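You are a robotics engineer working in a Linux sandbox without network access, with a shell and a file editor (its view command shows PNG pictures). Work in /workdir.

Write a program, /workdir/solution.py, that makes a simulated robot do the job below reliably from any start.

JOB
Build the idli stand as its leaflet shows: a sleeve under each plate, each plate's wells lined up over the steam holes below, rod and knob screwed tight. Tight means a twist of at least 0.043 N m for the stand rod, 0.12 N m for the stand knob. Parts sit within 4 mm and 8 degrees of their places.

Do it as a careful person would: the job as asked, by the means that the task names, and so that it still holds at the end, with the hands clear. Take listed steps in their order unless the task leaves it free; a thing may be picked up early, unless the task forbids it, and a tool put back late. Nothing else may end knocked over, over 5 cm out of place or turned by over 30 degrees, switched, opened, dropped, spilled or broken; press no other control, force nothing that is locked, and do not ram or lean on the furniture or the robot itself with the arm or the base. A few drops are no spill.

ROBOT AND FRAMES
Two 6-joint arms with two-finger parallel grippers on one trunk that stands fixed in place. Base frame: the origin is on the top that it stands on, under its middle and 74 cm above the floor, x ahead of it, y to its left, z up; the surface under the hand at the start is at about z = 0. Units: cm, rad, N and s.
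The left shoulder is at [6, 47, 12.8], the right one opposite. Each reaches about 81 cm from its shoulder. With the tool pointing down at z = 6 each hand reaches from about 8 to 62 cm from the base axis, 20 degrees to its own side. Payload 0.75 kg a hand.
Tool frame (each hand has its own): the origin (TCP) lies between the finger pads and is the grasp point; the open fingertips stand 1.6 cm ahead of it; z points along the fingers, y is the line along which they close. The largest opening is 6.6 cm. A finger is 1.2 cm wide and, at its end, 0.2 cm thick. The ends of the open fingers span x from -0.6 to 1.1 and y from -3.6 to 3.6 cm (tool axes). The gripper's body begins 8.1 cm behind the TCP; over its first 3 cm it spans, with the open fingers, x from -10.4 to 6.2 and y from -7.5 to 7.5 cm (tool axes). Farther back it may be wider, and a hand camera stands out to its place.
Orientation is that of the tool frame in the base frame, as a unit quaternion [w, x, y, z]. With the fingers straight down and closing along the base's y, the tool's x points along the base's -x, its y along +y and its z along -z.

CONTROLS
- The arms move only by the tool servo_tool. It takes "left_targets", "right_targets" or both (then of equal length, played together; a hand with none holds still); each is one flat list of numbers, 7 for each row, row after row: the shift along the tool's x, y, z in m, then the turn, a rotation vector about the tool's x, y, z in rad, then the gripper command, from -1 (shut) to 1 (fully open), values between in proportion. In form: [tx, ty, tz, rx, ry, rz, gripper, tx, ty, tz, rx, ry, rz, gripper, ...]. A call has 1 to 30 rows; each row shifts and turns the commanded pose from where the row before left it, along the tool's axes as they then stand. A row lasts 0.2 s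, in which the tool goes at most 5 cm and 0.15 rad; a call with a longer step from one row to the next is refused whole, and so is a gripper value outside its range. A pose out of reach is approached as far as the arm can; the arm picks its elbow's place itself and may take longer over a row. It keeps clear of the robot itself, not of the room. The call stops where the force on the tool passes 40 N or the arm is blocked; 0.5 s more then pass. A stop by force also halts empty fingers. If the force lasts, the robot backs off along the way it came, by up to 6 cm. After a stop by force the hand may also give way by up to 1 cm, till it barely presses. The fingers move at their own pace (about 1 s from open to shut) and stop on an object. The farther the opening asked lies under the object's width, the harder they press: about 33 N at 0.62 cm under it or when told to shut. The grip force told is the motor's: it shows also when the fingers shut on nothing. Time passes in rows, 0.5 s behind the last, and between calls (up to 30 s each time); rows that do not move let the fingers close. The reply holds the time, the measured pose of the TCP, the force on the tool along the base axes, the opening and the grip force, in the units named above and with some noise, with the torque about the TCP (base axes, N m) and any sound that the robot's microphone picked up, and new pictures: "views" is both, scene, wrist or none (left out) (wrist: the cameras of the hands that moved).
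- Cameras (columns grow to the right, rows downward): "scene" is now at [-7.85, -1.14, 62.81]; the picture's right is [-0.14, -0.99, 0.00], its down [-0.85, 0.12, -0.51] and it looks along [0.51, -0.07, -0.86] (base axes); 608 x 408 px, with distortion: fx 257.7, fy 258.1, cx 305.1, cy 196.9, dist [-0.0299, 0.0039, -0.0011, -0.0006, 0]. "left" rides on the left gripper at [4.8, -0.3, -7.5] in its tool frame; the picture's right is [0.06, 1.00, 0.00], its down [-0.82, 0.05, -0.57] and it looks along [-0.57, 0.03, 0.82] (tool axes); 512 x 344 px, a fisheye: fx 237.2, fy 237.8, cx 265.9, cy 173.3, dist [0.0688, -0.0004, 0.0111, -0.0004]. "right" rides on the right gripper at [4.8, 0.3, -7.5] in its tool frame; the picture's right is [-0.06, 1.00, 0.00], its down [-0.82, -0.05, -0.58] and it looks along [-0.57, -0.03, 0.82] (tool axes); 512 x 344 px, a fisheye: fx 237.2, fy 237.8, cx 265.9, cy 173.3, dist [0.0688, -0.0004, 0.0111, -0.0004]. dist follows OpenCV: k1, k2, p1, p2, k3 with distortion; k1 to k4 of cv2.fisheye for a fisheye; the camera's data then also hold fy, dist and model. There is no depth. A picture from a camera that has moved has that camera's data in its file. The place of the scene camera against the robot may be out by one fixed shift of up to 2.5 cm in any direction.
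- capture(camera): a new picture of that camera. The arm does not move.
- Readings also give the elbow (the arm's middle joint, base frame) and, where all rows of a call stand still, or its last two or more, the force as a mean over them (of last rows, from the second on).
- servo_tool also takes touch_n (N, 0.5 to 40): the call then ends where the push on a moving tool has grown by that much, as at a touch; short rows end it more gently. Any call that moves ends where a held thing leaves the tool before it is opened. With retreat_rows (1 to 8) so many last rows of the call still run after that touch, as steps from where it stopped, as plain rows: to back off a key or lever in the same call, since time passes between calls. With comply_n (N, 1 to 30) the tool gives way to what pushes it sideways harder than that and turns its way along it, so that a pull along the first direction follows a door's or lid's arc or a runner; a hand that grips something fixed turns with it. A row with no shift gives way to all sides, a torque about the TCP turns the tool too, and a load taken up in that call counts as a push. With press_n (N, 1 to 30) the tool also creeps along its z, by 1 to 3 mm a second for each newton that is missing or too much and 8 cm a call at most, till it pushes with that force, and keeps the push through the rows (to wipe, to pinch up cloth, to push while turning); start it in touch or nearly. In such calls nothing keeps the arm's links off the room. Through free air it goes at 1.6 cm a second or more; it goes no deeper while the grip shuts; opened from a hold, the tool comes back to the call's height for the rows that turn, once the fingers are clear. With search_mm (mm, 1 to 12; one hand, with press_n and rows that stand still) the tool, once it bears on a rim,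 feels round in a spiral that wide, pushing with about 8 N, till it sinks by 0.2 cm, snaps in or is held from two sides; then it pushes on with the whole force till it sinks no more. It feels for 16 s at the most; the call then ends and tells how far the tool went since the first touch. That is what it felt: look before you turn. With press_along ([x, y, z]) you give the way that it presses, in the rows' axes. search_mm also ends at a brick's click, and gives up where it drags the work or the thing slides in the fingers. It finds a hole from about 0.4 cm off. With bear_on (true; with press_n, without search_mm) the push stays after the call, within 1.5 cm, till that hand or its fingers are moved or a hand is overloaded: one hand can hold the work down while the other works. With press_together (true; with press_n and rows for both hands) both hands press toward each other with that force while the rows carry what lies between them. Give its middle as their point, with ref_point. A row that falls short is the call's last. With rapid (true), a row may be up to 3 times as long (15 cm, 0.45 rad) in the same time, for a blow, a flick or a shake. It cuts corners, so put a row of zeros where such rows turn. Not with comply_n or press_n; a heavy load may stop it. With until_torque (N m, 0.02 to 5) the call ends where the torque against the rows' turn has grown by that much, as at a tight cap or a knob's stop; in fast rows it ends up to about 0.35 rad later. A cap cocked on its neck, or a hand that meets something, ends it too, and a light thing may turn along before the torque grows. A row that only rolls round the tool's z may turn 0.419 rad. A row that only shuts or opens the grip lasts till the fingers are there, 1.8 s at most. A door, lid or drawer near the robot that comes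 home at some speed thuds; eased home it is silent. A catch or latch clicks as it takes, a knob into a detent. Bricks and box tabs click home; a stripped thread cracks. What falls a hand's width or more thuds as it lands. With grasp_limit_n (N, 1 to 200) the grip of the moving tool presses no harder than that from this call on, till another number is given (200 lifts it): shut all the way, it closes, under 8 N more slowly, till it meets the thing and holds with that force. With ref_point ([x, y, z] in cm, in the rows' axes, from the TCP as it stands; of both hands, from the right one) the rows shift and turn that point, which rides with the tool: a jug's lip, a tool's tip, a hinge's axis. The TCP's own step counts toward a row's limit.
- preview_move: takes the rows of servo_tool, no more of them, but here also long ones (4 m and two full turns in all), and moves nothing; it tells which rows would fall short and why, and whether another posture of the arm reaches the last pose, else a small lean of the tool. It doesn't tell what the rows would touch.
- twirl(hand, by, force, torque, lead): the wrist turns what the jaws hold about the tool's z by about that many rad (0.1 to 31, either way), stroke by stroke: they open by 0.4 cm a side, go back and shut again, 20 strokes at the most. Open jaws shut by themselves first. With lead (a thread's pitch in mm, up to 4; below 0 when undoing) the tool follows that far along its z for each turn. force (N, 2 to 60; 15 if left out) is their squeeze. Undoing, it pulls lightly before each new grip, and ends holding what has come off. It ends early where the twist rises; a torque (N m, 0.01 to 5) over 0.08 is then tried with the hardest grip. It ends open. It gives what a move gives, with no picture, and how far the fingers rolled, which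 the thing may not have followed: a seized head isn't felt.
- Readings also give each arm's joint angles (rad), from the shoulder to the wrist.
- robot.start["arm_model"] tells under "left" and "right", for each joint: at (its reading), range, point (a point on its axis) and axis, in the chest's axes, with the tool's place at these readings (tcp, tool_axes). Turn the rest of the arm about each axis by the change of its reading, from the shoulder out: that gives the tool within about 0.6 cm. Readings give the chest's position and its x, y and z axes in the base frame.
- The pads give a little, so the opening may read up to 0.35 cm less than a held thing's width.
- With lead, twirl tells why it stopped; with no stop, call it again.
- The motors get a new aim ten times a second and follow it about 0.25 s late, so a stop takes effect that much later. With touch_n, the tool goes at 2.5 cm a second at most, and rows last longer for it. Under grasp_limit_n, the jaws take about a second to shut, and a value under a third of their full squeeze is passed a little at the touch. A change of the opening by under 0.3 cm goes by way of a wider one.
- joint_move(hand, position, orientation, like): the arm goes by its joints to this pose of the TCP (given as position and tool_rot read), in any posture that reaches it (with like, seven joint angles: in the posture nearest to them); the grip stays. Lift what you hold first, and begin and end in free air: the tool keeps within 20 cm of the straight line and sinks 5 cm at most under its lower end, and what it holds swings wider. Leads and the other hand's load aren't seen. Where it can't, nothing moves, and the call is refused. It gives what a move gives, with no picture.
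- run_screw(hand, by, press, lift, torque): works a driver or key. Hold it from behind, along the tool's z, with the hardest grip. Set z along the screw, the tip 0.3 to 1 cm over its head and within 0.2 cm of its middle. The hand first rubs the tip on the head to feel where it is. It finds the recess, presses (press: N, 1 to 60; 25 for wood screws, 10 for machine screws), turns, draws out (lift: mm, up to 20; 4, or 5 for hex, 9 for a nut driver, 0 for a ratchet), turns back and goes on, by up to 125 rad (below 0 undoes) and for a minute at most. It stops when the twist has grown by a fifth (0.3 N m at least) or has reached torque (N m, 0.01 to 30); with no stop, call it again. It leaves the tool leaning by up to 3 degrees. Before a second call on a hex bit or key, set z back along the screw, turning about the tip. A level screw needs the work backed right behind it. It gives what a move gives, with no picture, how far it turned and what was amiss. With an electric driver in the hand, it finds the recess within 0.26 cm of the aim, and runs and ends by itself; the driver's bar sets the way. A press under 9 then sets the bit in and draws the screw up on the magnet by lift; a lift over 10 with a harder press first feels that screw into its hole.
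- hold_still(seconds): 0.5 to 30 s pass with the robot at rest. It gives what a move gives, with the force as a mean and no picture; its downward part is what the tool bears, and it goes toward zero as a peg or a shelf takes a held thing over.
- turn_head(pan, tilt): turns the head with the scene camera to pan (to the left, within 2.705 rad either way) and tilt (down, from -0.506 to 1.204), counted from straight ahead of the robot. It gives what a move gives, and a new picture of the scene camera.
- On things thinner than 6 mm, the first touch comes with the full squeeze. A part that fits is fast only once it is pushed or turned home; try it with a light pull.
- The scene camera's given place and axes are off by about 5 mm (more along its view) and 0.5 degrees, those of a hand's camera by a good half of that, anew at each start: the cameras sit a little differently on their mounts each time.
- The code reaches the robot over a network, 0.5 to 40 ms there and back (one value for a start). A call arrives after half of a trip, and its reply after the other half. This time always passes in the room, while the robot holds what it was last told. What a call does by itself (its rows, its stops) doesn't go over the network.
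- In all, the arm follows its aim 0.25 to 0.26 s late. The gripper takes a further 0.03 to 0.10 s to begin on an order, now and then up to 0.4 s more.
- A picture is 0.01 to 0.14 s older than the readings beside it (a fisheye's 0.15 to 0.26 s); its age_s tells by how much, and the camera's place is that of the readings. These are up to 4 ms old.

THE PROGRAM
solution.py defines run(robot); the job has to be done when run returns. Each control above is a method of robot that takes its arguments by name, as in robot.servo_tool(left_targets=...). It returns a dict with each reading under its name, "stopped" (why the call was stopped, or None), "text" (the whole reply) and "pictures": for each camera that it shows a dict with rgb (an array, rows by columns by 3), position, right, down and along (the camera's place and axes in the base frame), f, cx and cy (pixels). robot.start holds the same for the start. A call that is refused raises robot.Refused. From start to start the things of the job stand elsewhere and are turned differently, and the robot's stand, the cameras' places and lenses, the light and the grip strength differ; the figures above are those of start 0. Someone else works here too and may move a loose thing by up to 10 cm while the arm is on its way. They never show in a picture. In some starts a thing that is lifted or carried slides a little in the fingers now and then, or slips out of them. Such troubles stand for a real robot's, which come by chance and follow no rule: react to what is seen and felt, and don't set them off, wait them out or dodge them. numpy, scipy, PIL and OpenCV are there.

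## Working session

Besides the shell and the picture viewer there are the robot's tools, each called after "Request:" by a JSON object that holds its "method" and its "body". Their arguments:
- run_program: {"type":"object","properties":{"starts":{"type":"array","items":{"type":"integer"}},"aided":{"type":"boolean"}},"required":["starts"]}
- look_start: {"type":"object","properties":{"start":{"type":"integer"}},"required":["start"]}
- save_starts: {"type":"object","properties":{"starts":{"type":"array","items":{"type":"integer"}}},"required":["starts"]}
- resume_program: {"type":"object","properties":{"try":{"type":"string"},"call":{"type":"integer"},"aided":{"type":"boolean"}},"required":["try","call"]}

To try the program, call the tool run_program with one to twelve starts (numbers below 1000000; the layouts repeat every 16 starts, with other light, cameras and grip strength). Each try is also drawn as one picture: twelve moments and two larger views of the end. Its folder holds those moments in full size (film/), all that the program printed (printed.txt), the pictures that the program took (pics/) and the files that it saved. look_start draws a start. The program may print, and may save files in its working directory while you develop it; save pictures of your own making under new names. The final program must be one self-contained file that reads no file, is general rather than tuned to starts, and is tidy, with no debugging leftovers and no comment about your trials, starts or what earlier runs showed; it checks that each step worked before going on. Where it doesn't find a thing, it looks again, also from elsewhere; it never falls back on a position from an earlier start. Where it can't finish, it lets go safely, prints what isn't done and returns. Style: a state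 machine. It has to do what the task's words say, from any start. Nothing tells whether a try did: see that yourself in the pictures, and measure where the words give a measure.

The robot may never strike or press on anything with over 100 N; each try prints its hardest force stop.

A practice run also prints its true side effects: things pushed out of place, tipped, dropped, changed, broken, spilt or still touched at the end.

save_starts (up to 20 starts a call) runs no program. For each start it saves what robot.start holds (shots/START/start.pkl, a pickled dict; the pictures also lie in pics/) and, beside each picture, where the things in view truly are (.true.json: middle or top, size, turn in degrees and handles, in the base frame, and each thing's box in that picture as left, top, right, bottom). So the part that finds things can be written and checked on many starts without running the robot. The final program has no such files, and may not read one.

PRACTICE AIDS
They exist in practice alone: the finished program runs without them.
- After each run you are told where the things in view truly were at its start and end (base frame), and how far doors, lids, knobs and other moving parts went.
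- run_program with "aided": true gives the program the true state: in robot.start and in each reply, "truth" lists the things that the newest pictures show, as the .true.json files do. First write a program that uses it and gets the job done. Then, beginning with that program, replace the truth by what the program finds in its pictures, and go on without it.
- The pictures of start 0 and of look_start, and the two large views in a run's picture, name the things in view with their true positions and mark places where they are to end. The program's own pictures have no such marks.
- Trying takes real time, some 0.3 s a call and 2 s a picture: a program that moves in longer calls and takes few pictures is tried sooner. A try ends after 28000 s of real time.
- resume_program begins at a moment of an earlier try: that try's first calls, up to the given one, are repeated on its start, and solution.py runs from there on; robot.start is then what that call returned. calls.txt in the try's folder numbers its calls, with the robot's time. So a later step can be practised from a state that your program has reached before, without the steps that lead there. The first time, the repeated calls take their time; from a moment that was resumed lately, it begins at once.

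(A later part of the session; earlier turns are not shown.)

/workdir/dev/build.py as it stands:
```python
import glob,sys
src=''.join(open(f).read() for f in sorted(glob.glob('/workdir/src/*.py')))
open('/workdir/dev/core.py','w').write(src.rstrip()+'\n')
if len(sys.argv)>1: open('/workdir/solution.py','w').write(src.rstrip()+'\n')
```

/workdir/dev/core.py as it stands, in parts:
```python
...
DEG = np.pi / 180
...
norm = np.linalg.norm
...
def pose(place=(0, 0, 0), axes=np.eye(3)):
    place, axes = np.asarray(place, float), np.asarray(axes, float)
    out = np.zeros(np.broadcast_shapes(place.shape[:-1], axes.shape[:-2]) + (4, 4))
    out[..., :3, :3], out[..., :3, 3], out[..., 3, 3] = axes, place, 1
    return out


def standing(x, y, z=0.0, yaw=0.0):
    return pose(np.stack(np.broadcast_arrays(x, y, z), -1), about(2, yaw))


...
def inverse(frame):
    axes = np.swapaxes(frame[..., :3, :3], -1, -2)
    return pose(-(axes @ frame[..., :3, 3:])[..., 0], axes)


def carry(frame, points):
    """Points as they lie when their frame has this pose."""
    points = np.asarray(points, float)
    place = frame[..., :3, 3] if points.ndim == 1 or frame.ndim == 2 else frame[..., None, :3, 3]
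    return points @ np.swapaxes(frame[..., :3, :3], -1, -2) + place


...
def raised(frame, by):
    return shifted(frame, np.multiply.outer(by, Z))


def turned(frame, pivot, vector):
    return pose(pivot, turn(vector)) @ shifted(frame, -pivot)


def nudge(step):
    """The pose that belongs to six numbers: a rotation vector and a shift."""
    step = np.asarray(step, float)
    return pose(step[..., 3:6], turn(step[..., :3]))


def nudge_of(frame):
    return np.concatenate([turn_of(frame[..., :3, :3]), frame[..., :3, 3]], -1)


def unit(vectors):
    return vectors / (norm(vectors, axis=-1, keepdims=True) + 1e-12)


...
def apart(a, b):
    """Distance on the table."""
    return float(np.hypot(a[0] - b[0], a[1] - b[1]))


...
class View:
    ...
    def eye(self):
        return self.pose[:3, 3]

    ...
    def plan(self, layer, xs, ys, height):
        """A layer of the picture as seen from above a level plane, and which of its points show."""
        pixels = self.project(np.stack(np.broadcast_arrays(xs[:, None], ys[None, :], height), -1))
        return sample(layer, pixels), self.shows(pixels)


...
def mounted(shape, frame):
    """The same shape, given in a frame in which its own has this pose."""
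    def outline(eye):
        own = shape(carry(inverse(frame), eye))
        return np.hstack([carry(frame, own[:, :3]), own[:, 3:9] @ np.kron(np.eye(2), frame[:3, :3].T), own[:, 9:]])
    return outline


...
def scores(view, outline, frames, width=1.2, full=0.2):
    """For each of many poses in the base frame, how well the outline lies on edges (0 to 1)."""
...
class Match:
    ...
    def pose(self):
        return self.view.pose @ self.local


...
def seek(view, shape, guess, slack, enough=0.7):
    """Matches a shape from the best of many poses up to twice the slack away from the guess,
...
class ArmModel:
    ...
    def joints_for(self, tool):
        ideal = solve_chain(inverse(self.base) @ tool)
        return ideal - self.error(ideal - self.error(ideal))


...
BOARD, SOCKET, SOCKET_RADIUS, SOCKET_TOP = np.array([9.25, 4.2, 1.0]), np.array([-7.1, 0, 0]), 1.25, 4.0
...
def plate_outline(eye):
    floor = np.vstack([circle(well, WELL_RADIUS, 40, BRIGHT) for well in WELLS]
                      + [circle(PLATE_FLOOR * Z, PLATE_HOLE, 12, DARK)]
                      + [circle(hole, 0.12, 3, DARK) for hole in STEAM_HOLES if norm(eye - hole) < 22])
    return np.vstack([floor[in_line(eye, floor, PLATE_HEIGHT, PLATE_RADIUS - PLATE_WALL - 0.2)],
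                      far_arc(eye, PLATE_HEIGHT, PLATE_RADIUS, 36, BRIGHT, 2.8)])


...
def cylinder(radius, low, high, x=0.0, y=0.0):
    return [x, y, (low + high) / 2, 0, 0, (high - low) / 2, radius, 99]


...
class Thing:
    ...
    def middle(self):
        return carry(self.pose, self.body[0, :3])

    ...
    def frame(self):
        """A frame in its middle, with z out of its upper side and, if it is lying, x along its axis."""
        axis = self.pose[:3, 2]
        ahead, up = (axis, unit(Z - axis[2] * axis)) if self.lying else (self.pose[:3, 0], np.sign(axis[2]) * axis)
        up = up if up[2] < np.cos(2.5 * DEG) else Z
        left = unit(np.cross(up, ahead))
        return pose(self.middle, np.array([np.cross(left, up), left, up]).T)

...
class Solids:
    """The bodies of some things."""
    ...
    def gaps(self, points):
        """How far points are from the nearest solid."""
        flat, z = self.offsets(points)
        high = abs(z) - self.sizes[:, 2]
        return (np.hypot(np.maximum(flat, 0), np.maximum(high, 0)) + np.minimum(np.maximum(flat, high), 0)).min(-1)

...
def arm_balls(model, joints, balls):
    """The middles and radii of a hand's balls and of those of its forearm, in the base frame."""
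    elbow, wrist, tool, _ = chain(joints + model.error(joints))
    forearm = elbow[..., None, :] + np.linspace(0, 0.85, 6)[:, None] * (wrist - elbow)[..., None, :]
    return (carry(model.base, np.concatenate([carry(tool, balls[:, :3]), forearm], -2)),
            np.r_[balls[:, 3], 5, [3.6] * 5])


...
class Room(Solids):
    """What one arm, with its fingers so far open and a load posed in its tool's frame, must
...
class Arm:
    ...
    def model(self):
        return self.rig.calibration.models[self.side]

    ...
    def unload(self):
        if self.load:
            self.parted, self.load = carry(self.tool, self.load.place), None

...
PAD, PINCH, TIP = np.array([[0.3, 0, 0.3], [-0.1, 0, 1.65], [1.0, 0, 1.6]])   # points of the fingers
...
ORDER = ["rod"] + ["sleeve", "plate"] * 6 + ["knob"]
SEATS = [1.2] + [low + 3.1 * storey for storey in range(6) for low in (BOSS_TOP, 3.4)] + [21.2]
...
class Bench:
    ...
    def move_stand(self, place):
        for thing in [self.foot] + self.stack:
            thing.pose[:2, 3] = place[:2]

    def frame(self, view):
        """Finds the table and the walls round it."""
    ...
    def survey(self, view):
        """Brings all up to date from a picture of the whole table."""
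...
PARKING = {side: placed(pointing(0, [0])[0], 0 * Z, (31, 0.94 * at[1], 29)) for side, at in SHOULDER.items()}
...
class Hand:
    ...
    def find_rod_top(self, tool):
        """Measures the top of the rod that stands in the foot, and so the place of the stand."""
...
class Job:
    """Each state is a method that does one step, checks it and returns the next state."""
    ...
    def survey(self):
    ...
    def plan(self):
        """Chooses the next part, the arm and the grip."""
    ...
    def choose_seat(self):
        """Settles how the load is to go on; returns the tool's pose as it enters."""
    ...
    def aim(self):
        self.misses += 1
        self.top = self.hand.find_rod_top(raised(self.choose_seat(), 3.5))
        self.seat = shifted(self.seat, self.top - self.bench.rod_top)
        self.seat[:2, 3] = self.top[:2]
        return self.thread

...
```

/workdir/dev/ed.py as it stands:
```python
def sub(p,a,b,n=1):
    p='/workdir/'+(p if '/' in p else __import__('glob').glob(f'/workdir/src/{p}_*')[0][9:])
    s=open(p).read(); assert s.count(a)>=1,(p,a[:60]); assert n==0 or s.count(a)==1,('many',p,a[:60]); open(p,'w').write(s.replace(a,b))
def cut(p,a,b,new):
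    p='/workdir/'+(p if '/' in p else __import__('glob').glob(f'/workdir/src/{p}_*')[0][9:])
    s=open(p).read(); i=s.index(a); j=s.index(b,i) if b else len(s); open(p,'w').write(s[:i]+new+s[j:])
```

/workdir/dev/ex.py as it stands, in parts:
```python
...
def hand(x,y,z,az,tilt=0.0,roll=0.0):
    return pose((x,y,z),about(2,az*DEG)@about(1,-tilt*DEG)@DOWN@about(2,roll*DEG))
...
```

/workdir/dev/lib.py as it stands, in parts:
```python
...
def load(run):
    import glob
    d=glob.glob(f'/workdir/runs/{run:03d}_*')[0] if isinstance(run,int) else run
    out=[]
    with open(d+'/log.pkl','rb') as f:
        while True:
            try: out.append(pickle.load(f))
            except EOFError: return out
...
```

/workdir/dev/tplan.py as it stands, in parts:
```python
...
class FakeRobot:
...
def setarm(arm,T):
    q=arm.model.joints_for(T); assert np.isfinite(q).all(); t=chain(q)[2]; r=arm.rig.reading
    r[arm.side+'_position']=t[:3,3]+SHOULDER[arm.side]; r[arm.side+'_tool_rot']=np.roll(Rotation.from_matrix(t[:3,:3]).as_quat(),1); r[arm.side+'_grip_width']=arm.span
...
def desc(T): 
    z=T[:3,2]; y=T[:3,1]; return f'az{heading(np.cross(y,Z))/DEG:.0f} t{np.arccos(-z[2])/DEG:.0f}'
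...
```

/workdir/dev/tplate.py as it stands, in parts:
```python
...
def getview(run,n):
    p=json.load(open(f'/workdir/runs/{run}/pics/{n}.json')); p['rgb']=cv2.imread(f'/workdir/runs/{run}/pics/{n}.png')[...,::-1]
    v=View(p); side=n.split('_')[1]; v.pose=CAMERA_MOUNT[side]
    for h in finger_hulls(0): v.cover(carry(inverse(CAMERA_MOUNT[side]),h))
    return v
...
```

Request:
{"method": "run_program", "body": {"starts": [25], "aided": true}}

```text
start 25: the program ran to its end; ended at 6 s after 54 calls; force stops 0; side effects: none; picture: runs/050_start25/film.png
truly, at the start (base frame, cm): idli stand foot middle [26.4, -13.8, 0.9], turned -98.0 degrees; spacer sleeve middle [19.1, -1.7, 1.4], turned 21.0 degrees; idli plate middle [23.4, 9.0, 1.2], turned -90.0 degrees; spacer sleeve middle [8.6, -2.4, 1.4], turned -24.0 degrees; idli plate middle [28.8, -36.9, 1.2], turned 97.0 degrees; spacer sleeve middle [10.1, -16.8, 1.4], turned -154.0 degrees; idli plate middle [22.4, 31.8, 1.2], turned 143.0 degrees; spacer sleeve middle [42.2, -6.7, 2.4], turned 75.0 degrees; idli plate middle [15.6, -63.7, 1.2], turned 60.0 degrees; spacer sleeve middle [15.8, -24.6, 1.4], turned -103.0 degrees; idli plate middle [47.8, 23.0, 1.2], turned 138.0 degrees; spacer sleeve middle [35.7, 2.0, 1.4], turned -79.0 degrees; idli plate middle [51.0, -44.5, 1.2], turned 75.0 degrees; stand rod middle [38.5, -5.4, 11.6], turned -90.0 degrees; stand knob middle [37.0, -25.1, 1.6], turned 176.0 degrees; sleeve holder middle [38.7, -12.4, 2.0], turned -90.0 degrees
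truly, at the end (base frame, cm): idli stand foot middle [26.4, -13.8, 0.9], turned -98.0 degrees; spacer sleeve middle [19.1, -1.7, 1.4], turned 21.0 degrees; idli plate middle [23.4, 9.0, 1.2], turned -90.0 degrees; spacer sleeve middle [8.6, -2.4, 1.4], turned -24.0 degrees; idli plate middle [28.8, -36.9, 1.2], turned 97.0 degrees; spacer sleeve middle [10.1, -16.8, 1.4], turned -154.0 degrees; idli plate middle [22.4, 31.8, 1.2], turned 143.0 degrees; spacer sleeve middle [42.2, -6.7, 2.4], turned 75.0 degrees; idli plate middle [15.6, -63.7, 1.2], turned 60.0 degrees; spacer sleeve middle [15.8, -24.6, 1.4], turned -103.0 degrees; idli plate middle [47.8, 23.0, 1.2], turned 138.0 degrees; spacer sleeve middle [35.7, 2.0, 1.4], turned -79.0 degrees; idli plate middle [51.0, -44.5, 1.2], turned 75.0 degrees; stand rod middle [38.5, -5.4, 11.6], turned -90.0 degrees; stand knob middle [37.0, -25.1, 1.6], turned 176.0 degrees; sleeve holder middle [38.7, -12.4, 2.0], turned -90.0 degrees
```

```bash
cd /workdir; python3 dev/build.py x; python3 - <<'E'
import pickle,glob,numpy as np
f=sorted(glob.glob('/workdir/runs/05*/prev.pkl'))[-1]
o=pickle.load(open(f,'rb'))
print(o[0][-1][:900])
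for s,az,t,x,gp,txt in o: print(s[0],az,t,x,'gap %.2f ball %d'%(gp.min(),gp.argmin()),txt[:170].replace('\n',' '))
E
```

```text
every row is in reach
l 225 35 8.6 gap 0.95 ball 4 every row is in reach
l 225 35 9.6 gap 1.95 ball 4 every row is in reach
l 225 35 10.6 gap 2.95 ball 4 every row is in reach
l 225 35 12 gap 4.35 ball 4 every row is in reach
l 225 55 8.6 gap 1.05 ball 0 every row is in reach
l 225 55 9.6 gap 2.04 ball 0 every row is in reach
l 225 55 10.6 gap 3.02 ball 0 every row is in reach
l 225 55 12 gap 4.41 ball 0 every row is in reach
l 240 35 8.6 gap 0.30 ball 4 left hand would fall short: row 4 (row 4: the arm would meet the robot's body; short by 2.6 cm and 0.0 rad; no clear posture reaches the last pose from here; it does with
l 240 35 9.6 gap 1.25 ball 8 every row is in reach
l 240 35 10.6 gap 2.19 ball 8 every row is in reach
l 240 35 12 gap 3.52 ball 8 every row is in reach
l 240 55 8.6 gap 0.52 ball 4 left hand would fall short: row 4 (row 4: the arm would meet the robot's body; short by 2.2 cm and 0.0 rad; no clear posture reaches the last pose from here; it does with
l 240 55 9.6 gap 1.52 ball 4 every row is in reach
l 240 55 10.6 gap 2.52 ball 4 every row is in reach
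l 240 55 12 gap 3.92 ball 4 every row is in reach
l 195 35 8.6 gap 2.03 ball 0 every row is in reach
l 195 35 9.6 gap 3.03 ball 0 every row is in reach
l 195 35 10.6 gap 4.02 ball 0 every row is in reach
l 195 35 12 gap 5.42 ball 0 every row is in reach
l 195 55 8.6 gap 1.78 ball 0 every row is in reach
l 195 55 9.6 gap 2.78 ball 0 every row is in reach
l 195 55 10.6 gap 3.78 ball 0 every row is in reach
l 195 55 12 gap 5.18 ball 0 every row is in reach
l 270 35 8.6 gap -2.48 ball 10 left hand would fall short: row 4 (row 4: the arm would meet the robot's body; short by 3.1 cm and 0.0 rad; no clear posture reaches the last pose from here)
l 270 35 9.6 gap -1.76 ball 10 left hand would fall short: row 4 (row 4: the arm would meet the robot's body; short by 2.0 cm and 0.0 rad; no clear posture reaches the last pose from here; it does with
l 270 35 10.6 gap -0.85 ball 10 every row is in reach
l 270 35 12 gap 0.47 ball 10 every row is in reach
r 135 35 8.6 gap 2.07 ball 1 every row is in reach
r 135 35 9.6 gap 2.96 ball 1 every row is in reach
r 135 35 10.6 gap 3.87 ball 1 every row is in reach
r 135 35 12 gap 5.17 ball 1 every row is in reach
r 135 55 8.6 gap 1.82 ball 1 every row is in reach
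r 135 55 9.6 gap 2.72 ball 1 every row is in reach
r 135 55 10.6 gap 3.63 ball 1 every row is in reach
r 135 55 12 gap 4.94 ball 1 every row is in reach
r 165 35 8.6 gap 2.41 ball 23 every row is in reach
r 165 35 9.6 gap 3.38 ball 23 every row is in reach
r 165 35 10.6 gap 4.36 ball 23 every row is in reach
r 165 35 12 gap 5.74 ball 23 every row is in reach
r 165 55 8.6 gap 2.91 ball 0 every row is in reach
r 165 55 9.6 gap 3.83 ball 1 every row is in reach
r 165 55 10.6 gap 4.73 ball 1 every row is in reach
r 165 55 12 gap 6.02 ball 1 every row is in reach
r 105 35 8.6 gap 1.01 ball 5 every row is in reach
r 105 35 9.6 gap 1.86 ball 5 every row is in reach
r 105 35 10.6 gap 2.75 ball 5 every row is in reach
r 105 35 12 gap 4.02 ball 5 every row is in reach
r 105 55 8.6 gap 1.07 ball 1 every row is in reach
r 105 55 9.6 gap 2.01 ball 1 every row is in reach
r 105 55 10.6 gap 2.94 ball 3 every row is in reach
r 105 55 12 gap 4.26 ball 3 every row is in reach
```

View /workdir/pics/a.png

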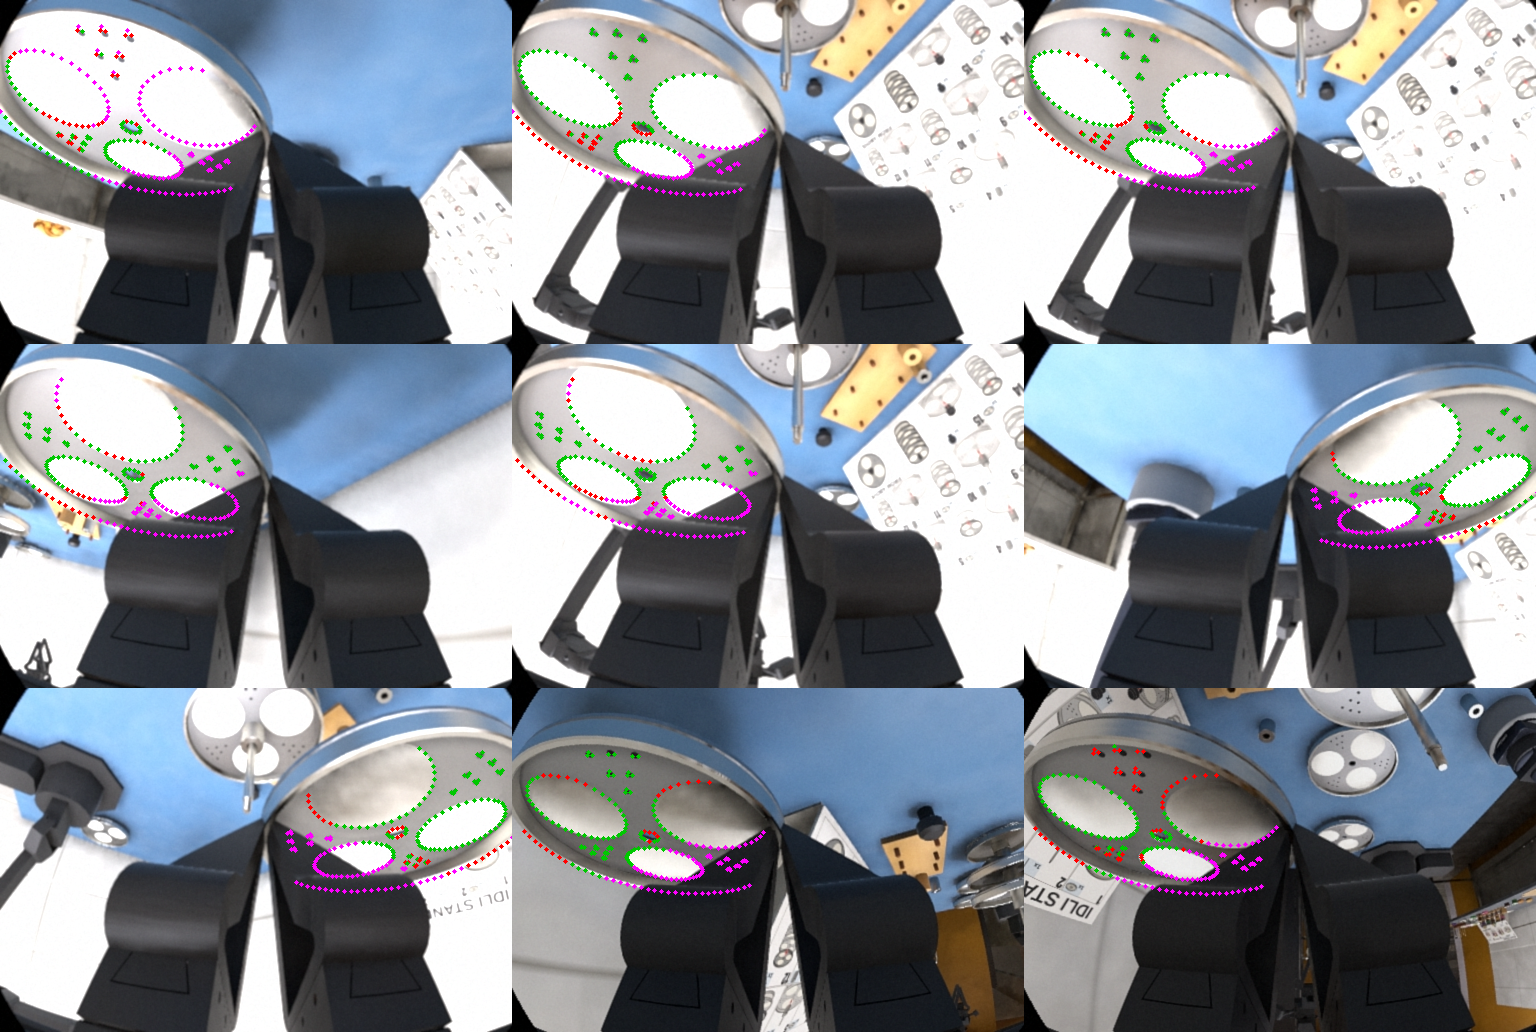

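```bash
cd /workdir; rm -rf /tmp/src_049; cp -r src /tmp/src_049; python3 - <<'E'
import sys; sys.path.insert(0,'dev')
from ed import sub
sub('42','''    "pole": [cylinder(3.2, 10 * i, 10 * i + 10, 0.8 - 1.6 * i) for i in range(1, 7)],''',
'''    "pole": [cylinder(3.2, 10 * i, 10 * i + 10, 0.8 - 1.6 * i) for i in range(1, 7)]
            + [cylinder(6.2, 0, 4.2), cylinder(5.3, 0, 7.2)],      # the berth that the robot gives its mast''')
sub('60','''        self.parted = 0 * Z             # where the last load was when it left them
''','''        self.parted = 0 * Z             # where the last load was when it left them
        self.balked = []                # poses of the tool from which the robot would not go on
''')
sub('60','''                if "left the tool" in stop:
                    self.unload()
''','''                if "left the tool" in stop:
                    self.unload()
                if "out of reach" in stop:
                    self.balked.append(self.tool)
''')
sub('65','''    their costs.  After a failure chance has a say, so that it is not repeated."""''',
'''    their costs.  Grips like one at which the robot has balked come last, and after any failure
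    chance has a say, so that it is not repeated."""''')
sub('65','''    cost += min(part.failures, 2) *''','''    for balked in arm.balked:
        cost += 12 * np.exp(-norm(nudge_of(inverse(balked) @ tools) * [4, 4, 4, 0.15, 0.15, 0.15], axis=1) ** 2)
    cost += min(part.failures, 2) *''')
sub('80','''        urgent = part.small and distance < 13 or part.askew or part.middle[2] - part.depth > BOARD[2] + 0.3
''','''        hemmed_in = part.small and min(distance, apart(part.middle, 0 * Z)) < 13
        urgent = hemmed_in or part.askew or part.middle[2] - part.depth > BOARD[2] + 0.3
''')
E
python3 dev/build.py x; cat dev/tplan.py | cut -c1-200; grep -n "EITHER *[,=].*=\|BRIGHT, DARK" src/*.py | head -3
cat > dev/tplate2.py <<'E'
from tplate import *
H=pickle.load(open('/tmp/holds.pkl','rb')); rng=np.random.default_rng(0)
def measure(v,hold0):
    pinch = carry(inverse(hold0), PINCH)
    turns = [DEG * (swung * Z + droop * unit(np.cross(Z, pinch))) for swung in np.arange(-21, 22, 1.5) for droop in np.arange(-9, 10, 3)]
    holds = hold0 @ turned(np.eye(4), pinch, turns)
    outline = plate_outline(carry(inverse(hold0), v.eye))
    hold = holds[scores(v, outline, holds, 3).argmax()]
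    fit = seek(v, mounted(plate_outline, hold), np.eye(4), [2 * DEG, 3 * DEG, 2 * DEG, 0.3, 0.2, 0.3])
    return fit.quality,fit.pose@hold
for n,ref in [('560_left','567_left'),('567_left',)*2,('573_left','567_left'),('579_left','567_left'),('586_left','567_left'),('592_left','567_left'),('496_left',)*2,('502_left',)*2,('703_left',)*2,('618_right','614_right')]:
    v=getview('049_start25',n); o=[]
    for k in range(5):
        q,h=measure(v,H[ref]@nudge(rng.normal(0,1,6)*[.02,.02,.02,.1,.1,.1])); o.append('%.2f %s'%(q,nudge_of(inverse(H[ref])@h)[[2,3,4]]*[1/DEG,1,1]))
    print(n,' | '.join(o))
print('wrong:',[round(measure(getview('049_start25',n),H[r])[0],2) for n in ('555_left','637_left','700_left','553_left','491_left','518_left','689_left','687_left') for r in ('567_left','496_left')])
E
cd dev; OMP_NUM_THREADS=1 timeout 100 python3 tplate2.py; cd ..; python3 - <<'E'
import cv2,numpy as np
ims=[]
for n in ['394_left','402_left','404_left','406_left','408_left','452_left']:
    im=cv2.imread(f'runs/049_start25/pics/{n}.png'); cv2.putText(im,n,(4,16),0,0.55,(0,255,255),2); ims.append(im)
cv2.imwrite('pics/b.png',np.vstack([np.hstack(ims[i:i+3]) for i in (0,3)]))
E
```

```text
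"""offline: kinematic dry run of the planning on the surveyed layouts"""
import sys,time; sys.path.insert(0,'/workdir/dev')
from surv import *
import core
class FakeRobot:
    Refused=RuntimeError
    def __init__(s,r): s.start=dict(r)
def setarm(arm,T):
    q=arm.model.joints_for(T); assert np.isfinite(q).all(); t=chain(q)[2]; r=arm.rig.reading
    r[arm.side+'_position']=t[:3,3]+SHOULDER[arm.side]; r[arm.side+'_tool_rot']=np.roll(Rotation.from_matrix(t[:3,:3]).as_quat(),1); r[arm.side+'_grip_width']=arm.span
def trav(h,T,log):
    a=h.arm; t=time.time(); q=a.model.joints_for(T)
    try:
        w=Room(a,h.bench.things,a.span,a.load).route(q,2.5); log.append(f'{len(w)}'+('!%.1f'%(time.time()-t) if time.time()-t>1 else ''))
    except Trouble: log.append('NOWAY')
    setarm(a,T)
def desc(T): 
    z=T[:3,2]; y=T[:3,1]; return f'az{heading(np.cross(y,Z))/DEG:.0f} t{np.arccos(-z[2])/DEG:.0f}'
def dry(s,verbose):
    r,v,T=survey(s); job=Job(FakeRobot(r)); b=job.bench; b.frame(v); b.survey(v)
    for h in job.hands: setarm(h.arm,PARKING[h.arm.side])
    out=[f'L{s}',str(len(b.loose))]; t0=time.time()
    for k,kind in enumerate(ORDER):
        log=[]
        try:
            if k==1 and s==1: b.loose.append(Thing('sleeve',pose(np.array([t['centre'] for t in T if 'spacer' in t['name'] and t['centre'][2]<1.2][0])*[1,1,0])@laid('sleeve',0)))
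            while 1:
                st=job.plan()
                if st==job.look_closer: job.part.examined=True; out.append('(look)'); continue
                if job.aside is not None: out.append(f'(detour {job.hand.arm.side[0]} {desc(job.grip)} -> {job.aside[:3,3].round()})'); job.part.pose=job.aside; continue
                break
            h=job.hand; a=h.arm; p=job.part; a.span=HANDLING[kind].opening
            if kind=='rod': sides(a,*viewpoints(a,b.things,raised(job.grip,9),carry(p.pose,ROD_LENGTH*Z)+STUB_POINTS,1.5),carry(p.pose,ROD_LENGTH*Z))
            trav(h,backed_off(job.grip),log); b.loose.remove(p); a.load=Thing(kind,inverse(job.grip)@p.pose); a.span=HANDLING[kind].width; setarm(a,raised(job.grip,7))
            E=job.choose_seat()
            if kind=='rod':
                trav(h,raised(E,4),log); setarm(a,raised(E,1.6)); print('   rod',desc(job.grip),desc(E))
            else:
                V=sides(a,*viewpoints(a,b.things,raised(E,3.5),b.rod_top+STUB_POINTS,1.5),b.rod_top)
                for x in V[:2]: trav(h,x,log)
                log.append(str([np.r_[x[:3,3]-raised(E,3.5)[:3,3],turn_of(x[:3,:3]@E[:3,:3].T)[2]/DEG].round().astype(int).tolist() for x in V]).replace(' ','')); trav(h,raised(E,3.3),log)
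            setarm(a,raised(job.seat,job.fall)@inverse(a.load.pose)@pose(-6*Z)); a.load=None; a.span=6.6
            b.stack.append(Thing(kind,job.seat.copy()))
            if kind=='rod':
                b.stack[0].pose[2,3]=.6; setarm(a,PARKING[a.side]); f0=b.foot.place.copy()
                for x in job.hands: x.take_hold=x.inspect=lambda *q,**k:None; x.arm.slide=lambda *q,**k:None
                job.hold_foot(); out.append('shift%.1f'%apart(f0,b.foot.place))
                if OFF:
                    sh=SHOULDER[job.hand.arm.side]; u=level(heading(b.foot.place-sh)+OFF[1]*DEG); b.move_stand(b.foot.place+OFF[0]*u)
                out.append('d%.1f'%apart(b.foot.place,SHOULDER[job.hand.arm.side]))
                hh=job.hand; hh.arm.span=4; sides(hh.arm,*viewpoints(hh.arm,b.things,hh.upright_over(b.rod_top+4*Z),b.rod_top+STUB_POINTS,1.5),b.rod_top)
            else:
                pl=kind=='plate'; pts=job.seat[:3,3]+(np.array([PLATE_FLOOR*Z,*WELLS]) if pl else np.array([[0,0,2.4],[0,0,.5]]))
                tl,c=vantages(a,b.things,pts,*((19,(12,25,0),4) if pl else (15,(25,38,12),3))); log.append(f'chk{np.isfinite(c).sum()}')
            trav(h,PARKING[a.side],log)
            line=f'{kind[0]}{a.side[0].upper()} {desc(job.grip)}>{desc(E)} f{job.fall:.1f} '+' '.join(log)
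            if verbose or 'NOWAY' in line or '!' in line or 'chk0' in line: print('  ',k,line)
            out.append(f'{kind[0]}{a.side[0].upper()}'+(f'{job.fall:.0f}' if job.fall>1 else ''))
        except Trouble as e:
            print('  ',k,kind,'TROUBLE',e,log); break
    else:
        try:
            knob=b.stack[-1]; h=min(job.hands,key=lambda h:apart(knob.place,SHOULDER[h.arm.side])); a=h.arm; a.span=5; log=[]
            others=[t for t in b.things if t not in (knob,b.stack[0])]; G=h.upright_over(knob.place+KNOB_GRIP*Z)
            c=Room(a,others,FULL_OPENING).cost(a.leaning(G,0))
            for x in sides(a,*viewpoints(a,b.things,h.upright_over(knob.place+7*Z),knob.middle+.8*Z+1.5*STUB_POINTS,2.25),knob.middle)[:2]: trav(h,x,log)
            trav(h,a.leaning(G,4),log); setarm(a,a.leaning(G,5)); trav(h,PARKING[a.side],log); out.append('K%.1f '%c+' '.join(log))
        except Trouble as e: out.append('KNOB TROUBLE '+str(e))
    print(' '.join(out),'%.0fs'%(time.time()-t0),flush=True)
import os; OFF=eval(os.environ.get('OFF','None'))
for s in sys.argv[2:]: dry(int(s),sys.argv[1]=='v')
src/20_camera.py:102:BRIGHT, DARK, EITHER = 1, -1, 0
src/20_camera.py:174:    return np.where(shade == EITHER, norm(step, axis=-1) / np.sqrt(3),
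560_left 0.42 [ 0.4   0.06 -0.01] | 0.49 [-0.18 -0.14 -0.06] | 0.44 [ 0.24  0.03 -0.01] | 0.46 [ 0.54  0.03 -0.  ] | 0.43 [-0.42 -0.    0.  ]
567_left 0.52 [ 0.18 -0.01 -0.02] | 0.56 [ 0.28  0.03 -0.  ] | 0.54 [ 0.23  0.   -0.01] | 0.47 [ 0.09 -0.04 -0.02] | 0.48 [ 0.19 -0.02 -0.02]
573_left 0.49 [ 1.6  -0.07 -0.23] | 0.47 [ 0.35 -0.11 -0.13] | 0.52 [0.19 0.01 0.  ] | 0.46 [-0.04 -0.09 -0.02] | 0.54 [0.36 0.05 0.01]
579_left 0.48 [ 0.17 -0.05 -0.02] | 0.39 [-0.13 -0.01 -0.02] | 0.43 [ 1.6  -0.03 -0.22] | 0.47 [ 0.22 -0.03 -0.01] | 0.53 [0.47 0.08 0.02]
586_left 0.48 [-0.07 -0.09 -0.01] | 0.47 [ 0.17 -0.05 -0.01] | 0.49 [ 0.28 -0.02 -0.01] | 0.50 [ 0.38 -0.   -0.01] | 0.50 [-0.21 -0.07  0.02]
592_left 0.47 [-0.03 -0.06  0.02] | 0.45 [-0.13 -0.09  0.  ] | 0.49 [ 0.44 -0.02 -0.01] | 0.48 [ 0.07 -0.05  0.01] | 0.49 [-0.12 -0.06  0.02]
496_left 0.50 [0.91 0.04 0.04] | 0.48 [ 1.16  0.13 -0.21] | 0.60 [-0.28 -0.   -0.03] | 0.52 [-0.1   0.01 -0.1 ] | 0.51 [ 0.18  0.01 -0.05]
502_left 0.57 [-1.17  0.01 -0.12] | 0.54 [-1.18  0.02 -0.13] | 0.48 [ 0.21  0.02 -0.05] | 0.53 [1.03 0.05 0.04] | 0.54 [-0.31  0.01 -0.15]
703_left 0.54 [-0.11 -0.02  0.02] | 0.52 [-0.4  -0.05  0.02] | 0.55 [ 0.11  0.02 -0.02] | 0.53 [-0.2  -0.02  0.  ] | 0.52 [-0.05  0.01 -0.01]
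618_right 0.63 [-1.04 -0.08 -0.02] | 0.81 [-0.08  0.03  0.01] | 0.81 [-0.15  0.01  0.  ] | 0.81 [-0.1   0.01  0.01] | 0.81 [-0.09  0.02  0.01]
wrong: [0.15, 0.16, 0.1, 0.14, 0.1, 0.08, 0.1, 0.11, 0.16, 0.19, 0.07, 0.09, 0.08, 0.07, 0.1, 0.1]
```

View /workdir/pics/b.png

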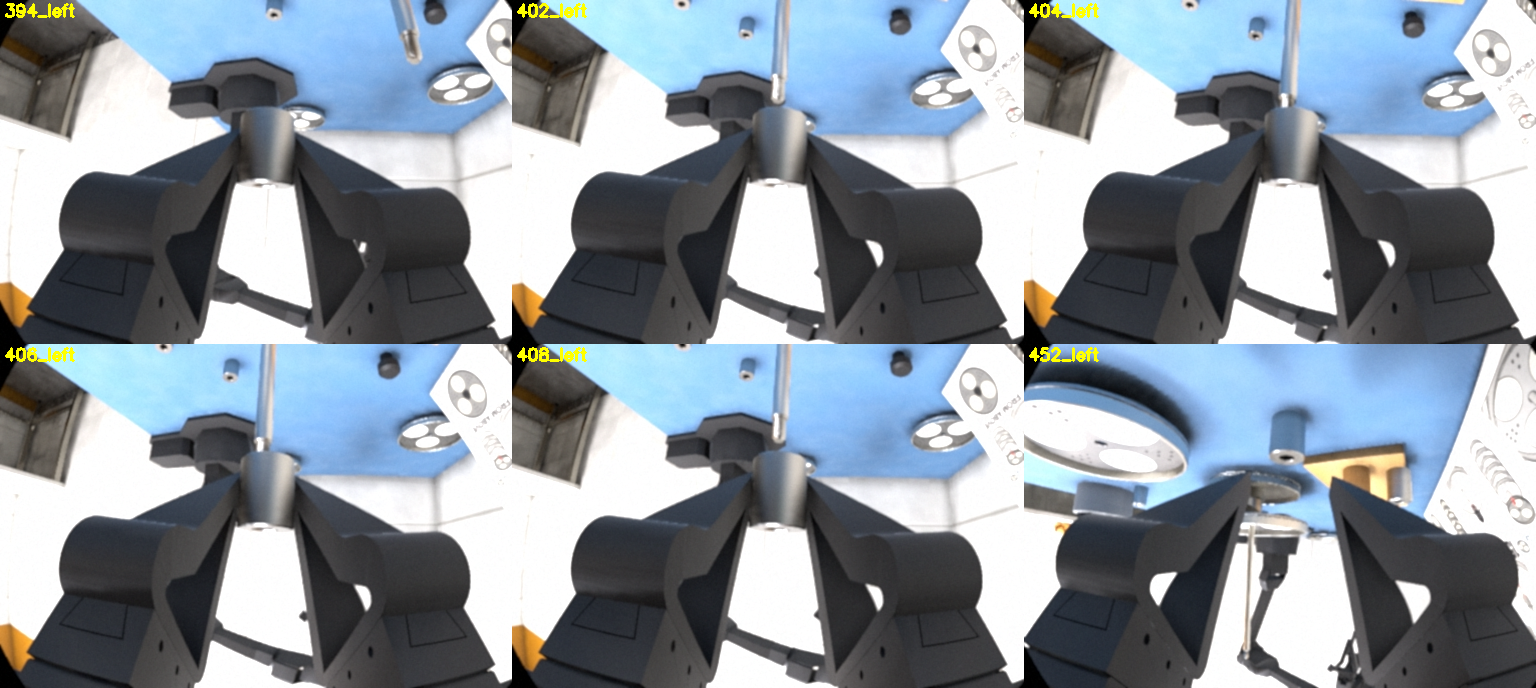

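```bash
cd /workdir; python3 - <<'E'
import sys; sys.path.insert(0,'dev')
from ed import sub
sub('75','''        if fit.quality > 0.5:
            load.pose = inverse(arm.tool) @ fit.pose @ hold''','''        if fit.quality > 0.33:
            load.pose = inverse(arm.tool) @ fit.pose @ hold''')
sub('80','''    def aim(self):
        self.misses += 1
        self.top = self.hand.find_rod_top(raised(self.choose_seat(), 3.5))
''','''    def aim(self):
        """Measures the top of the rod.  After two misses it aims a little beyond that, and then short
        of it, since the camera is least sure of how far off the load is."""
        self.misses += 1
        entering = self.choose_seat()
        beyond = {3: 0.22, 4: -0.22}.get(self.misses, 0) * np.cross(entering[:3, 1], Z)
        self.top = self.hand.find_rod_top(raised(entering, 3.5)) + beyond
''')
E
python3 dev/build.py x; python3 dev/lint.py; cat > dev/tmast.py <<'E'
import sys; sys.argv=sys.argv[:1]+['q']; sys.path.insert(0,'/workdir/dev')
from tplan import *
r,v,T=survey(9)
for n,at in ((1,(8.6,-2.4)),(7,(8.6,-2.4)),(11,(8.6,-2.4)),(11,(8.0,0)),(11,(6,6)),(11,(2,-8.5))):
    job=Job(FakeRobot(r)); b=job.bench; b.frame(v); b.survey(v)
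    for h in job.hands: setarm(h.arm,PARKING[h.arm.side])
    b.stack=[Thing(k,standing(24.9,-9.4,z)) for k,z in list(zip(ORDER,SEATS))[:n]]; b.stack[0].pose[2,3]=.6; b.move_stand(np.array([24.9,-9.4,0]))
    b.loose=[p for p in b.loose if p.kind=='knob']+[Thing('sleeve',standing(*at),examined=True)]
    o=[]
    for k in range(4):
        try: job.plan()
        except Trouble as e: o.append(str(e)); break
        a=job.hand.arm; room=Room(a,[Thing("mast",np.eye(4))],4.2); m,rad=arm_balls(a.model,a.model.joints_for(job.grip),room.balls)
        o.append('%s %s gap %.1f%s'%(a.side[0],desc(job.grip),(room.gaps(m)-rad).min(),' aside' if job.aside is not None else '')); a.balked.append(raised(job.grip,1))
    print(n,at,o,flush=True)
E
cd dev; export OMP_NUM_THREADS=1; (timeout 200 python3 tmast.py > /tmp/m.txt 2>&1; timeout 170 python3 tplan.py q 9 0 1 2 3 4 5 > /tmp/p1.txt 2>&1) & timeout 200 python3 tplan.py q 6 7 8 10 11 12 13 14 15 > /tmp/p2.txt 2>&1; wait; cat /tmp/m.txt; grep -hv "^   rod" /tmp/p1.txt /tmp/p2.txt | cut -c1-210
```

```text
once: []
undefined: {'refusal', 'trouble'}
unused in board_outline {'eye'}
unused in leaflet_outline {'eye'}
lines 2550 over 120: []
[]
1 (8.6, -2.4) ['r az180 t35 gap 2.6', 'l az180 t35 gap 2.6', 'r az135 t35 gap 2.1', 'l az-165 t55 gap 1.8']
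7 (8.6, -2.4) ['r az135 t25 gap 2.2', 'r az-165 t25 gap 2.2', 'r az120 t25 gap 1.5', 'r az-150 t25 gap 1.5']
11 (8.6, -2.4) ['l az-135 t35 gap 1.0 aside', 'r az-135 t35 gap 1.0 aside', 'r az120 t10 gap 0.8 aside', 'l az-135 t55 gap 1.1 aside']
11 (8.0, 0) ['l az-150 t35 gap 1.2 aside', 'r az-150 t35 gap 1.2 aside', 'l az-150 t45 gap 1.0 aside', 'r az-150 t35 gap 1.2 aside']
11 (6, 6) ['l az-135 t35 gap 2.8', 'l az-165 t35 gap 1.6', 'r az-165 t35 gap 1.6', 'l az-105 t35 gap 1.6']
11 (2, -8.5) ['r az120 t35 gap 2.4', 'r az75 t35 gap 1.9', 'r az135 t45 gap 1.7', 'r az60 t35 gap 1.4']
   10 pR az-60 t30>az75 t30 f0.0 1 3!1.1 1 [[-10,2,-2,0],[-8,10,-2,-40],[-6,-2,1,40],[-12,6,-2,-20]] 2 chk139 1
L9 14 shift4.0 d41.7 rR sL8 pL sR5 pR sL2 pL sR pL sR pR sR pR kR K0.6 1 2 2 1 9s
L0 14 shift0.0 d46.9 rL sR8 pL sR5 pR sL2 pL sR pL sR pR sL pR kR K0.9 1 2 2 1 7s
L1 13 shift3.3 d39.8 rR sL8 pL (look) sR pR sL2 pL sR pL sR pR sR pR kR K0.6 1 2 2 1 6s
L2 14 shift4.0 d48.1 rL sR8 pL (look) sR pR sL2 pL sR pL sR pR sR pR kR K1.1 1 2 2 1 6s
L3 14 shift2.5 d36.3 rR sL8 pR sR5 pL sL2 pR sR pL sR pR sR pL kR K0.6 1 2 2 1 8s
L4 14 shift0.0 d44.9 rL sR8 pL sL5 pR sL2 pL sR pR sR pL sR pR kR K0.7 1 2 2 1 6s
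L5 14 shift0.0 d47.3 rR sR8 pL sR5 pR sR2 pL sR pL sR pR sL pR kR K0.9 1 2 2 1 5s
L6 14 shift0.0 d45.0 rR sR8 pL sL5 pR sR2 pL sL pR sL pL sL pR kR K0.7 1 2 2 1 8s
   13 knob TROUBLE no knob can be taken and fitted []
L7 14 shift4.0 d49.2 rL sR8 pL sL5 pR sL2 pL sR pL sL pR sL pR (look) 8s
L8 14 shift0.0 d38.5 rR sR8 pL sR5 pR sR2 pL sR pL sL pR sR pR kR K0.6 1 2 2 1 9s
L10 14 shift0.0 d47.1 rL sR8 pL sR5 pR sR2 pR sL pL sR pR sL pL kL K0.9 1 2 2 1 10s
L11 14 shift0.0 d45.2 rL sR8 pR sL5 pL sR2 pR sR pL sL pR sR pL kR K0.7 1 2 2 1 7s
L12 14 shift3.3 d47.0 rL sR8 pL sL5 pR sL2 pL sL pL sL pR sR pR kR K0.9 1 2 2 1 7s
L13 14 shift0.0 d46.2 rR sR8 pL sR5 pR sR2 pL sL pL sL pR sR pR kR K0.8 1 2 2 1 8s
L14 14 shift2.5 d38.0 rR sR8 pL sR5 pR sR2 pL sR pL sL pR sR pR kR K0.6 1 2 2 1 7s
L15 14 shift1.5 d40.7 rR sR8 pL sR5 pR sL2 pL sL pR sL pL sL pR kR K0.6 1 2 2 1 6s
```

```bash
cd /workdir; python3 - <<'E'
import sys; sys.path.insert(0,'dev')
from ed import sub
sub('42','''    "pole": [cylinder(3.2, 10 * i, 10 * i + 10, 0.8 - 1.6 * i) for i in range(1, 7)]
            + [cylinder(6.2, 0, 4.2), cylinder(5.3, 0, 7.2)],      # the berth that the robot gives its mast''',
'''    "pole": [cylinder(3.2, 10 * i, 10 * i + 10, 0.8 - 1.6 * i) for i in range(1, 7)],''')
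sub('65','''    their costs.  Grips like one at which the robot has balked come last, and after any failure
    chance has a say, so that it is not repeated."""''','''    their costs.  The robot keeps a berth of its own round its mast, and a grip at which it has balked
    is not tried again.  After any failure chance has a say, so that it is not repeated."""''')
sub('65','''    for balked in arm.balked:
        cost += 12 * np.exp(-norm(nudge_of(inverse(balked) @ tools) * [4, 4, 4, 0.15, 0.15, 0.15], axis=1) ** 2)
''','''    by_mast = Solids([Thing("mast", np.eye(4))]).gaps(carry(tools, room.balls[:, :3])) - room.balls[:, 3]
    cost += 15 * np.maximum(MAST_BERTH - by_mast.min(1), 0)
    for balked in arm.balked:
        unlike = norm(nudge_of(inverse(balked) @ tools) * [4, 4, 4, 0.1, 0.1, 0.1], axis=1)
        cost += np.where(unlike < 0.5, np.inf, 8 * np.exp(-unlike ** 2))
''')
sub('65','''SIGHT = unit(np.array([0, -0.25, 1]))                                        # a ray that clears them
''','''SIGHT = unit(np.array([0, -0.25, 1]))                                        # a ray that clears them
MAST_BERTH = 1.8
''')
E
python3 dev/build.py x; python3 dev/lint.py | tail -3; sed -i 's/for k in range(4):/for k in range(6):/' dev/tmast.py
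cd dev; export OMP_NUM_THREADS=1; (timeout 200 python3 tmast.py > /tmp/m.txt 2>&1; timeout 170 python3 tplan.py q 9 0 1 2 3 4 5 > /tmp/p1.txt 2>&1) & (timeout 100 python3 tplan.py v 7 > /tmp/p3.txt; timeout 200 python3 tplan.py q 6 8 10 11 12 13 14 15 > /tmp/p2.txt 2>&1); wait; cat /tmp/m.txt; tail -2 /tmp/p3.txt; grep -hv "^   rod" /tmp/p1.txt /tmp/p2.txt | cut -c1-210; grep -h -o "stand knob middle \[[^]]*\]" ../runs/042*/*.txt | head -2; python3 - <<'E'
from surv import *
for s in range(16):
    r,v,T=survey(s); print(s,[(t['name'][-6:],t['centre'][:2]) for t in T if np.hypot(*t['centre'][:2])<13 and ('knob' in t['name'] or 'spacer' in t['name'])],end='; ')
E
```

```text
unused in leaflet_outline {'eye'}
lines 2553 over 120: []
[]
1 (8.6, -2.4) ['r az135 t35 gap 2.1', 'r az180 t35 gap 2.6', 'l az-165 t35 gap 2.0', 'l az165 t35 gap 3.2', 'l az-165 t55 gap 1.8', 'r az-165 t45 gap 1.9']
7 (8.6, -2.4) ['r az135 t25 gap 2.2', 'r az-165 t25 gap 2.2', 'r az120 t25 gap 1.5', 'r az-150 t25 gap 1.5', 'l az-135 t45 gap 1.1', 'r az-135 t35 gap 1.0']
11 (8.6, -2.4) ['l az-135 t45 gap 1.1', 'r az-135 t35 gap 1.0', 'l az-135 t35 gap 1.0', 'l az-135 t55 gap 1.1', 'r az120 t10 gap 0.8', 'r az-135 t25 gap 0.8']
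11 (8.0, 0) ['l az-150 t35 gap 1.2', 'r az-150 t35 gap 1.2', 'l az-150 t45 gap 1.0', 'r az135 t25 gap 0.6', 'l az-135 t35 gap 0.7', 'r az-135 t25 gap 0.6']
11 (6, 6) ['l az-150 t35 gap 2.2', 'l az-120 t35 gap 2.2', 'l az-135 t45 gap 2.6', 'l az-165 t35 gap 1.6', 'r az-165 t35 gap 1.6', 'l az-105 t35 gap 1.6']
11 (2, -8.5) ['r az135 t35 gap 1.8', 'r az75 t35 gap 1.9', 'r az120 t35 gap 2.4', 'r az75 t45 gap 1.8', 'r az120 t55 gap 2.1', 'r az150 t35 gap 1.3']
   13 kR az135 t30>az75 t30 f0.0 2 3 2 [[-4,0,-2,0],[10,-4,-2,0],[2,-2,-2,0],[-8,6,-2,-20]] 2 chk54 1
L7 14 shift4.0 d49.2 rL sR8 pL sL5 pR sL2 pL sR pL sL pR sL pR kR K1.5 1 2 2 1 8s
   10 pR az-60 t30>az75 t30 f0.0 1 3!1.2 1 [[-10,2,-2,0],[-8,10,-2,-40],[-6,-2,1,40],[-12,6,-2,-20]] 2 chk139 1
L9 14 shift4.0 d41.7 rR sL8 pL sL5 pR sL2 pL sR pL sR pR sR pR kR K0.6 1 2 2 1 9s
L0 14 shift0.0 d46.9 rL sR8 pL sR5 pR sL2 pL sR pL sR pR sL pR kR K0.9 1 2 2 1 8s
L1 13 shift3.3 d39.8 rR sL8 pL (look) sR pR sL2 pL sR pL sR pR sR pR kR K0.6 1 2 2 1 8s
L2 14 shift4.0 d48.1 rL sR8 pL (look) sR pR sL2 pL sR pL sR pR sR pR kR K1.1 1 2 2 1 7s
L3 14 shift2.5 d36.3 rR sL8 pR sR5 pL sL2 pR sR pL sR pR sR pL kR K0.6 1 2 2 1 8s
L4 14 shift0.0 d44.9 rL sR8 pL sL5 pR sL2 pL sR pR sR pL sR pR kR K0.7 1 2 2 1 7s
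L5 14 shift0.0 d47.3 rR sR8 pL sR5 pR sR2 pL sR pL sR pR sL pR kR K0.9 1 2 2 1 7s
L6 14 shift0.0 d45.0 rR sR8 pL sR5 pR sR2 pL sL pR sL pL sL pR kR K0.7 1 2 2 1 8s
L8 14 shift0.0 d38.5 rR sR8 pL sR5 pR sR2 pL sR pL sL pR sR pR kR K0.6 1 2 2 1 9s
L10 14 shift0.0 d47.1 rL sR8 pL sR5 pR sR2 pR sL pL sR pR sL pL kL K0.9 1 2 2 1 10s
L11 14 shift0.0 d45.2 rL sR8 pR sL5 pL sR2 pR sR pL sL pR sR pL kR K0.7 1 2 2 1 7s
L12 14 shift3.3 d47.0 rL sR8 pL sL5 pR sL2 pL sL pL sL pR sR pR kR K0.9 1 2 2 1 8s
L13 14 shift0.0 d46.2 rR sR8 pL sR5 pR sR2 pL sL pL sL pR sR pR kR K0.8 1 2 2 1 8s
L14 14 shift2.5 d38.0 rR sR8 pL sR5 pR sR2 pL sR pL sL pR sR pR kR K0.6 1 2 2 1 7s
L15 14 shift1.5 d40.7 rR sR8 pL sR5 pR sL2 pL sL pR sL pL sL pR kR K0.6 1 2 2 1 7s
0 []; 1 []; 2 []; 3 []; 4 []; 5 []; 6 []; 7 [('d knob', [8.0, -0.2])]; 8 []; 9 [('sleeve', [8.6, -2.4])]; 10 []; 11 [('d knob', [4.1, -9.4])]; 12 []; 13 []; 14 []; 15 []; 
```

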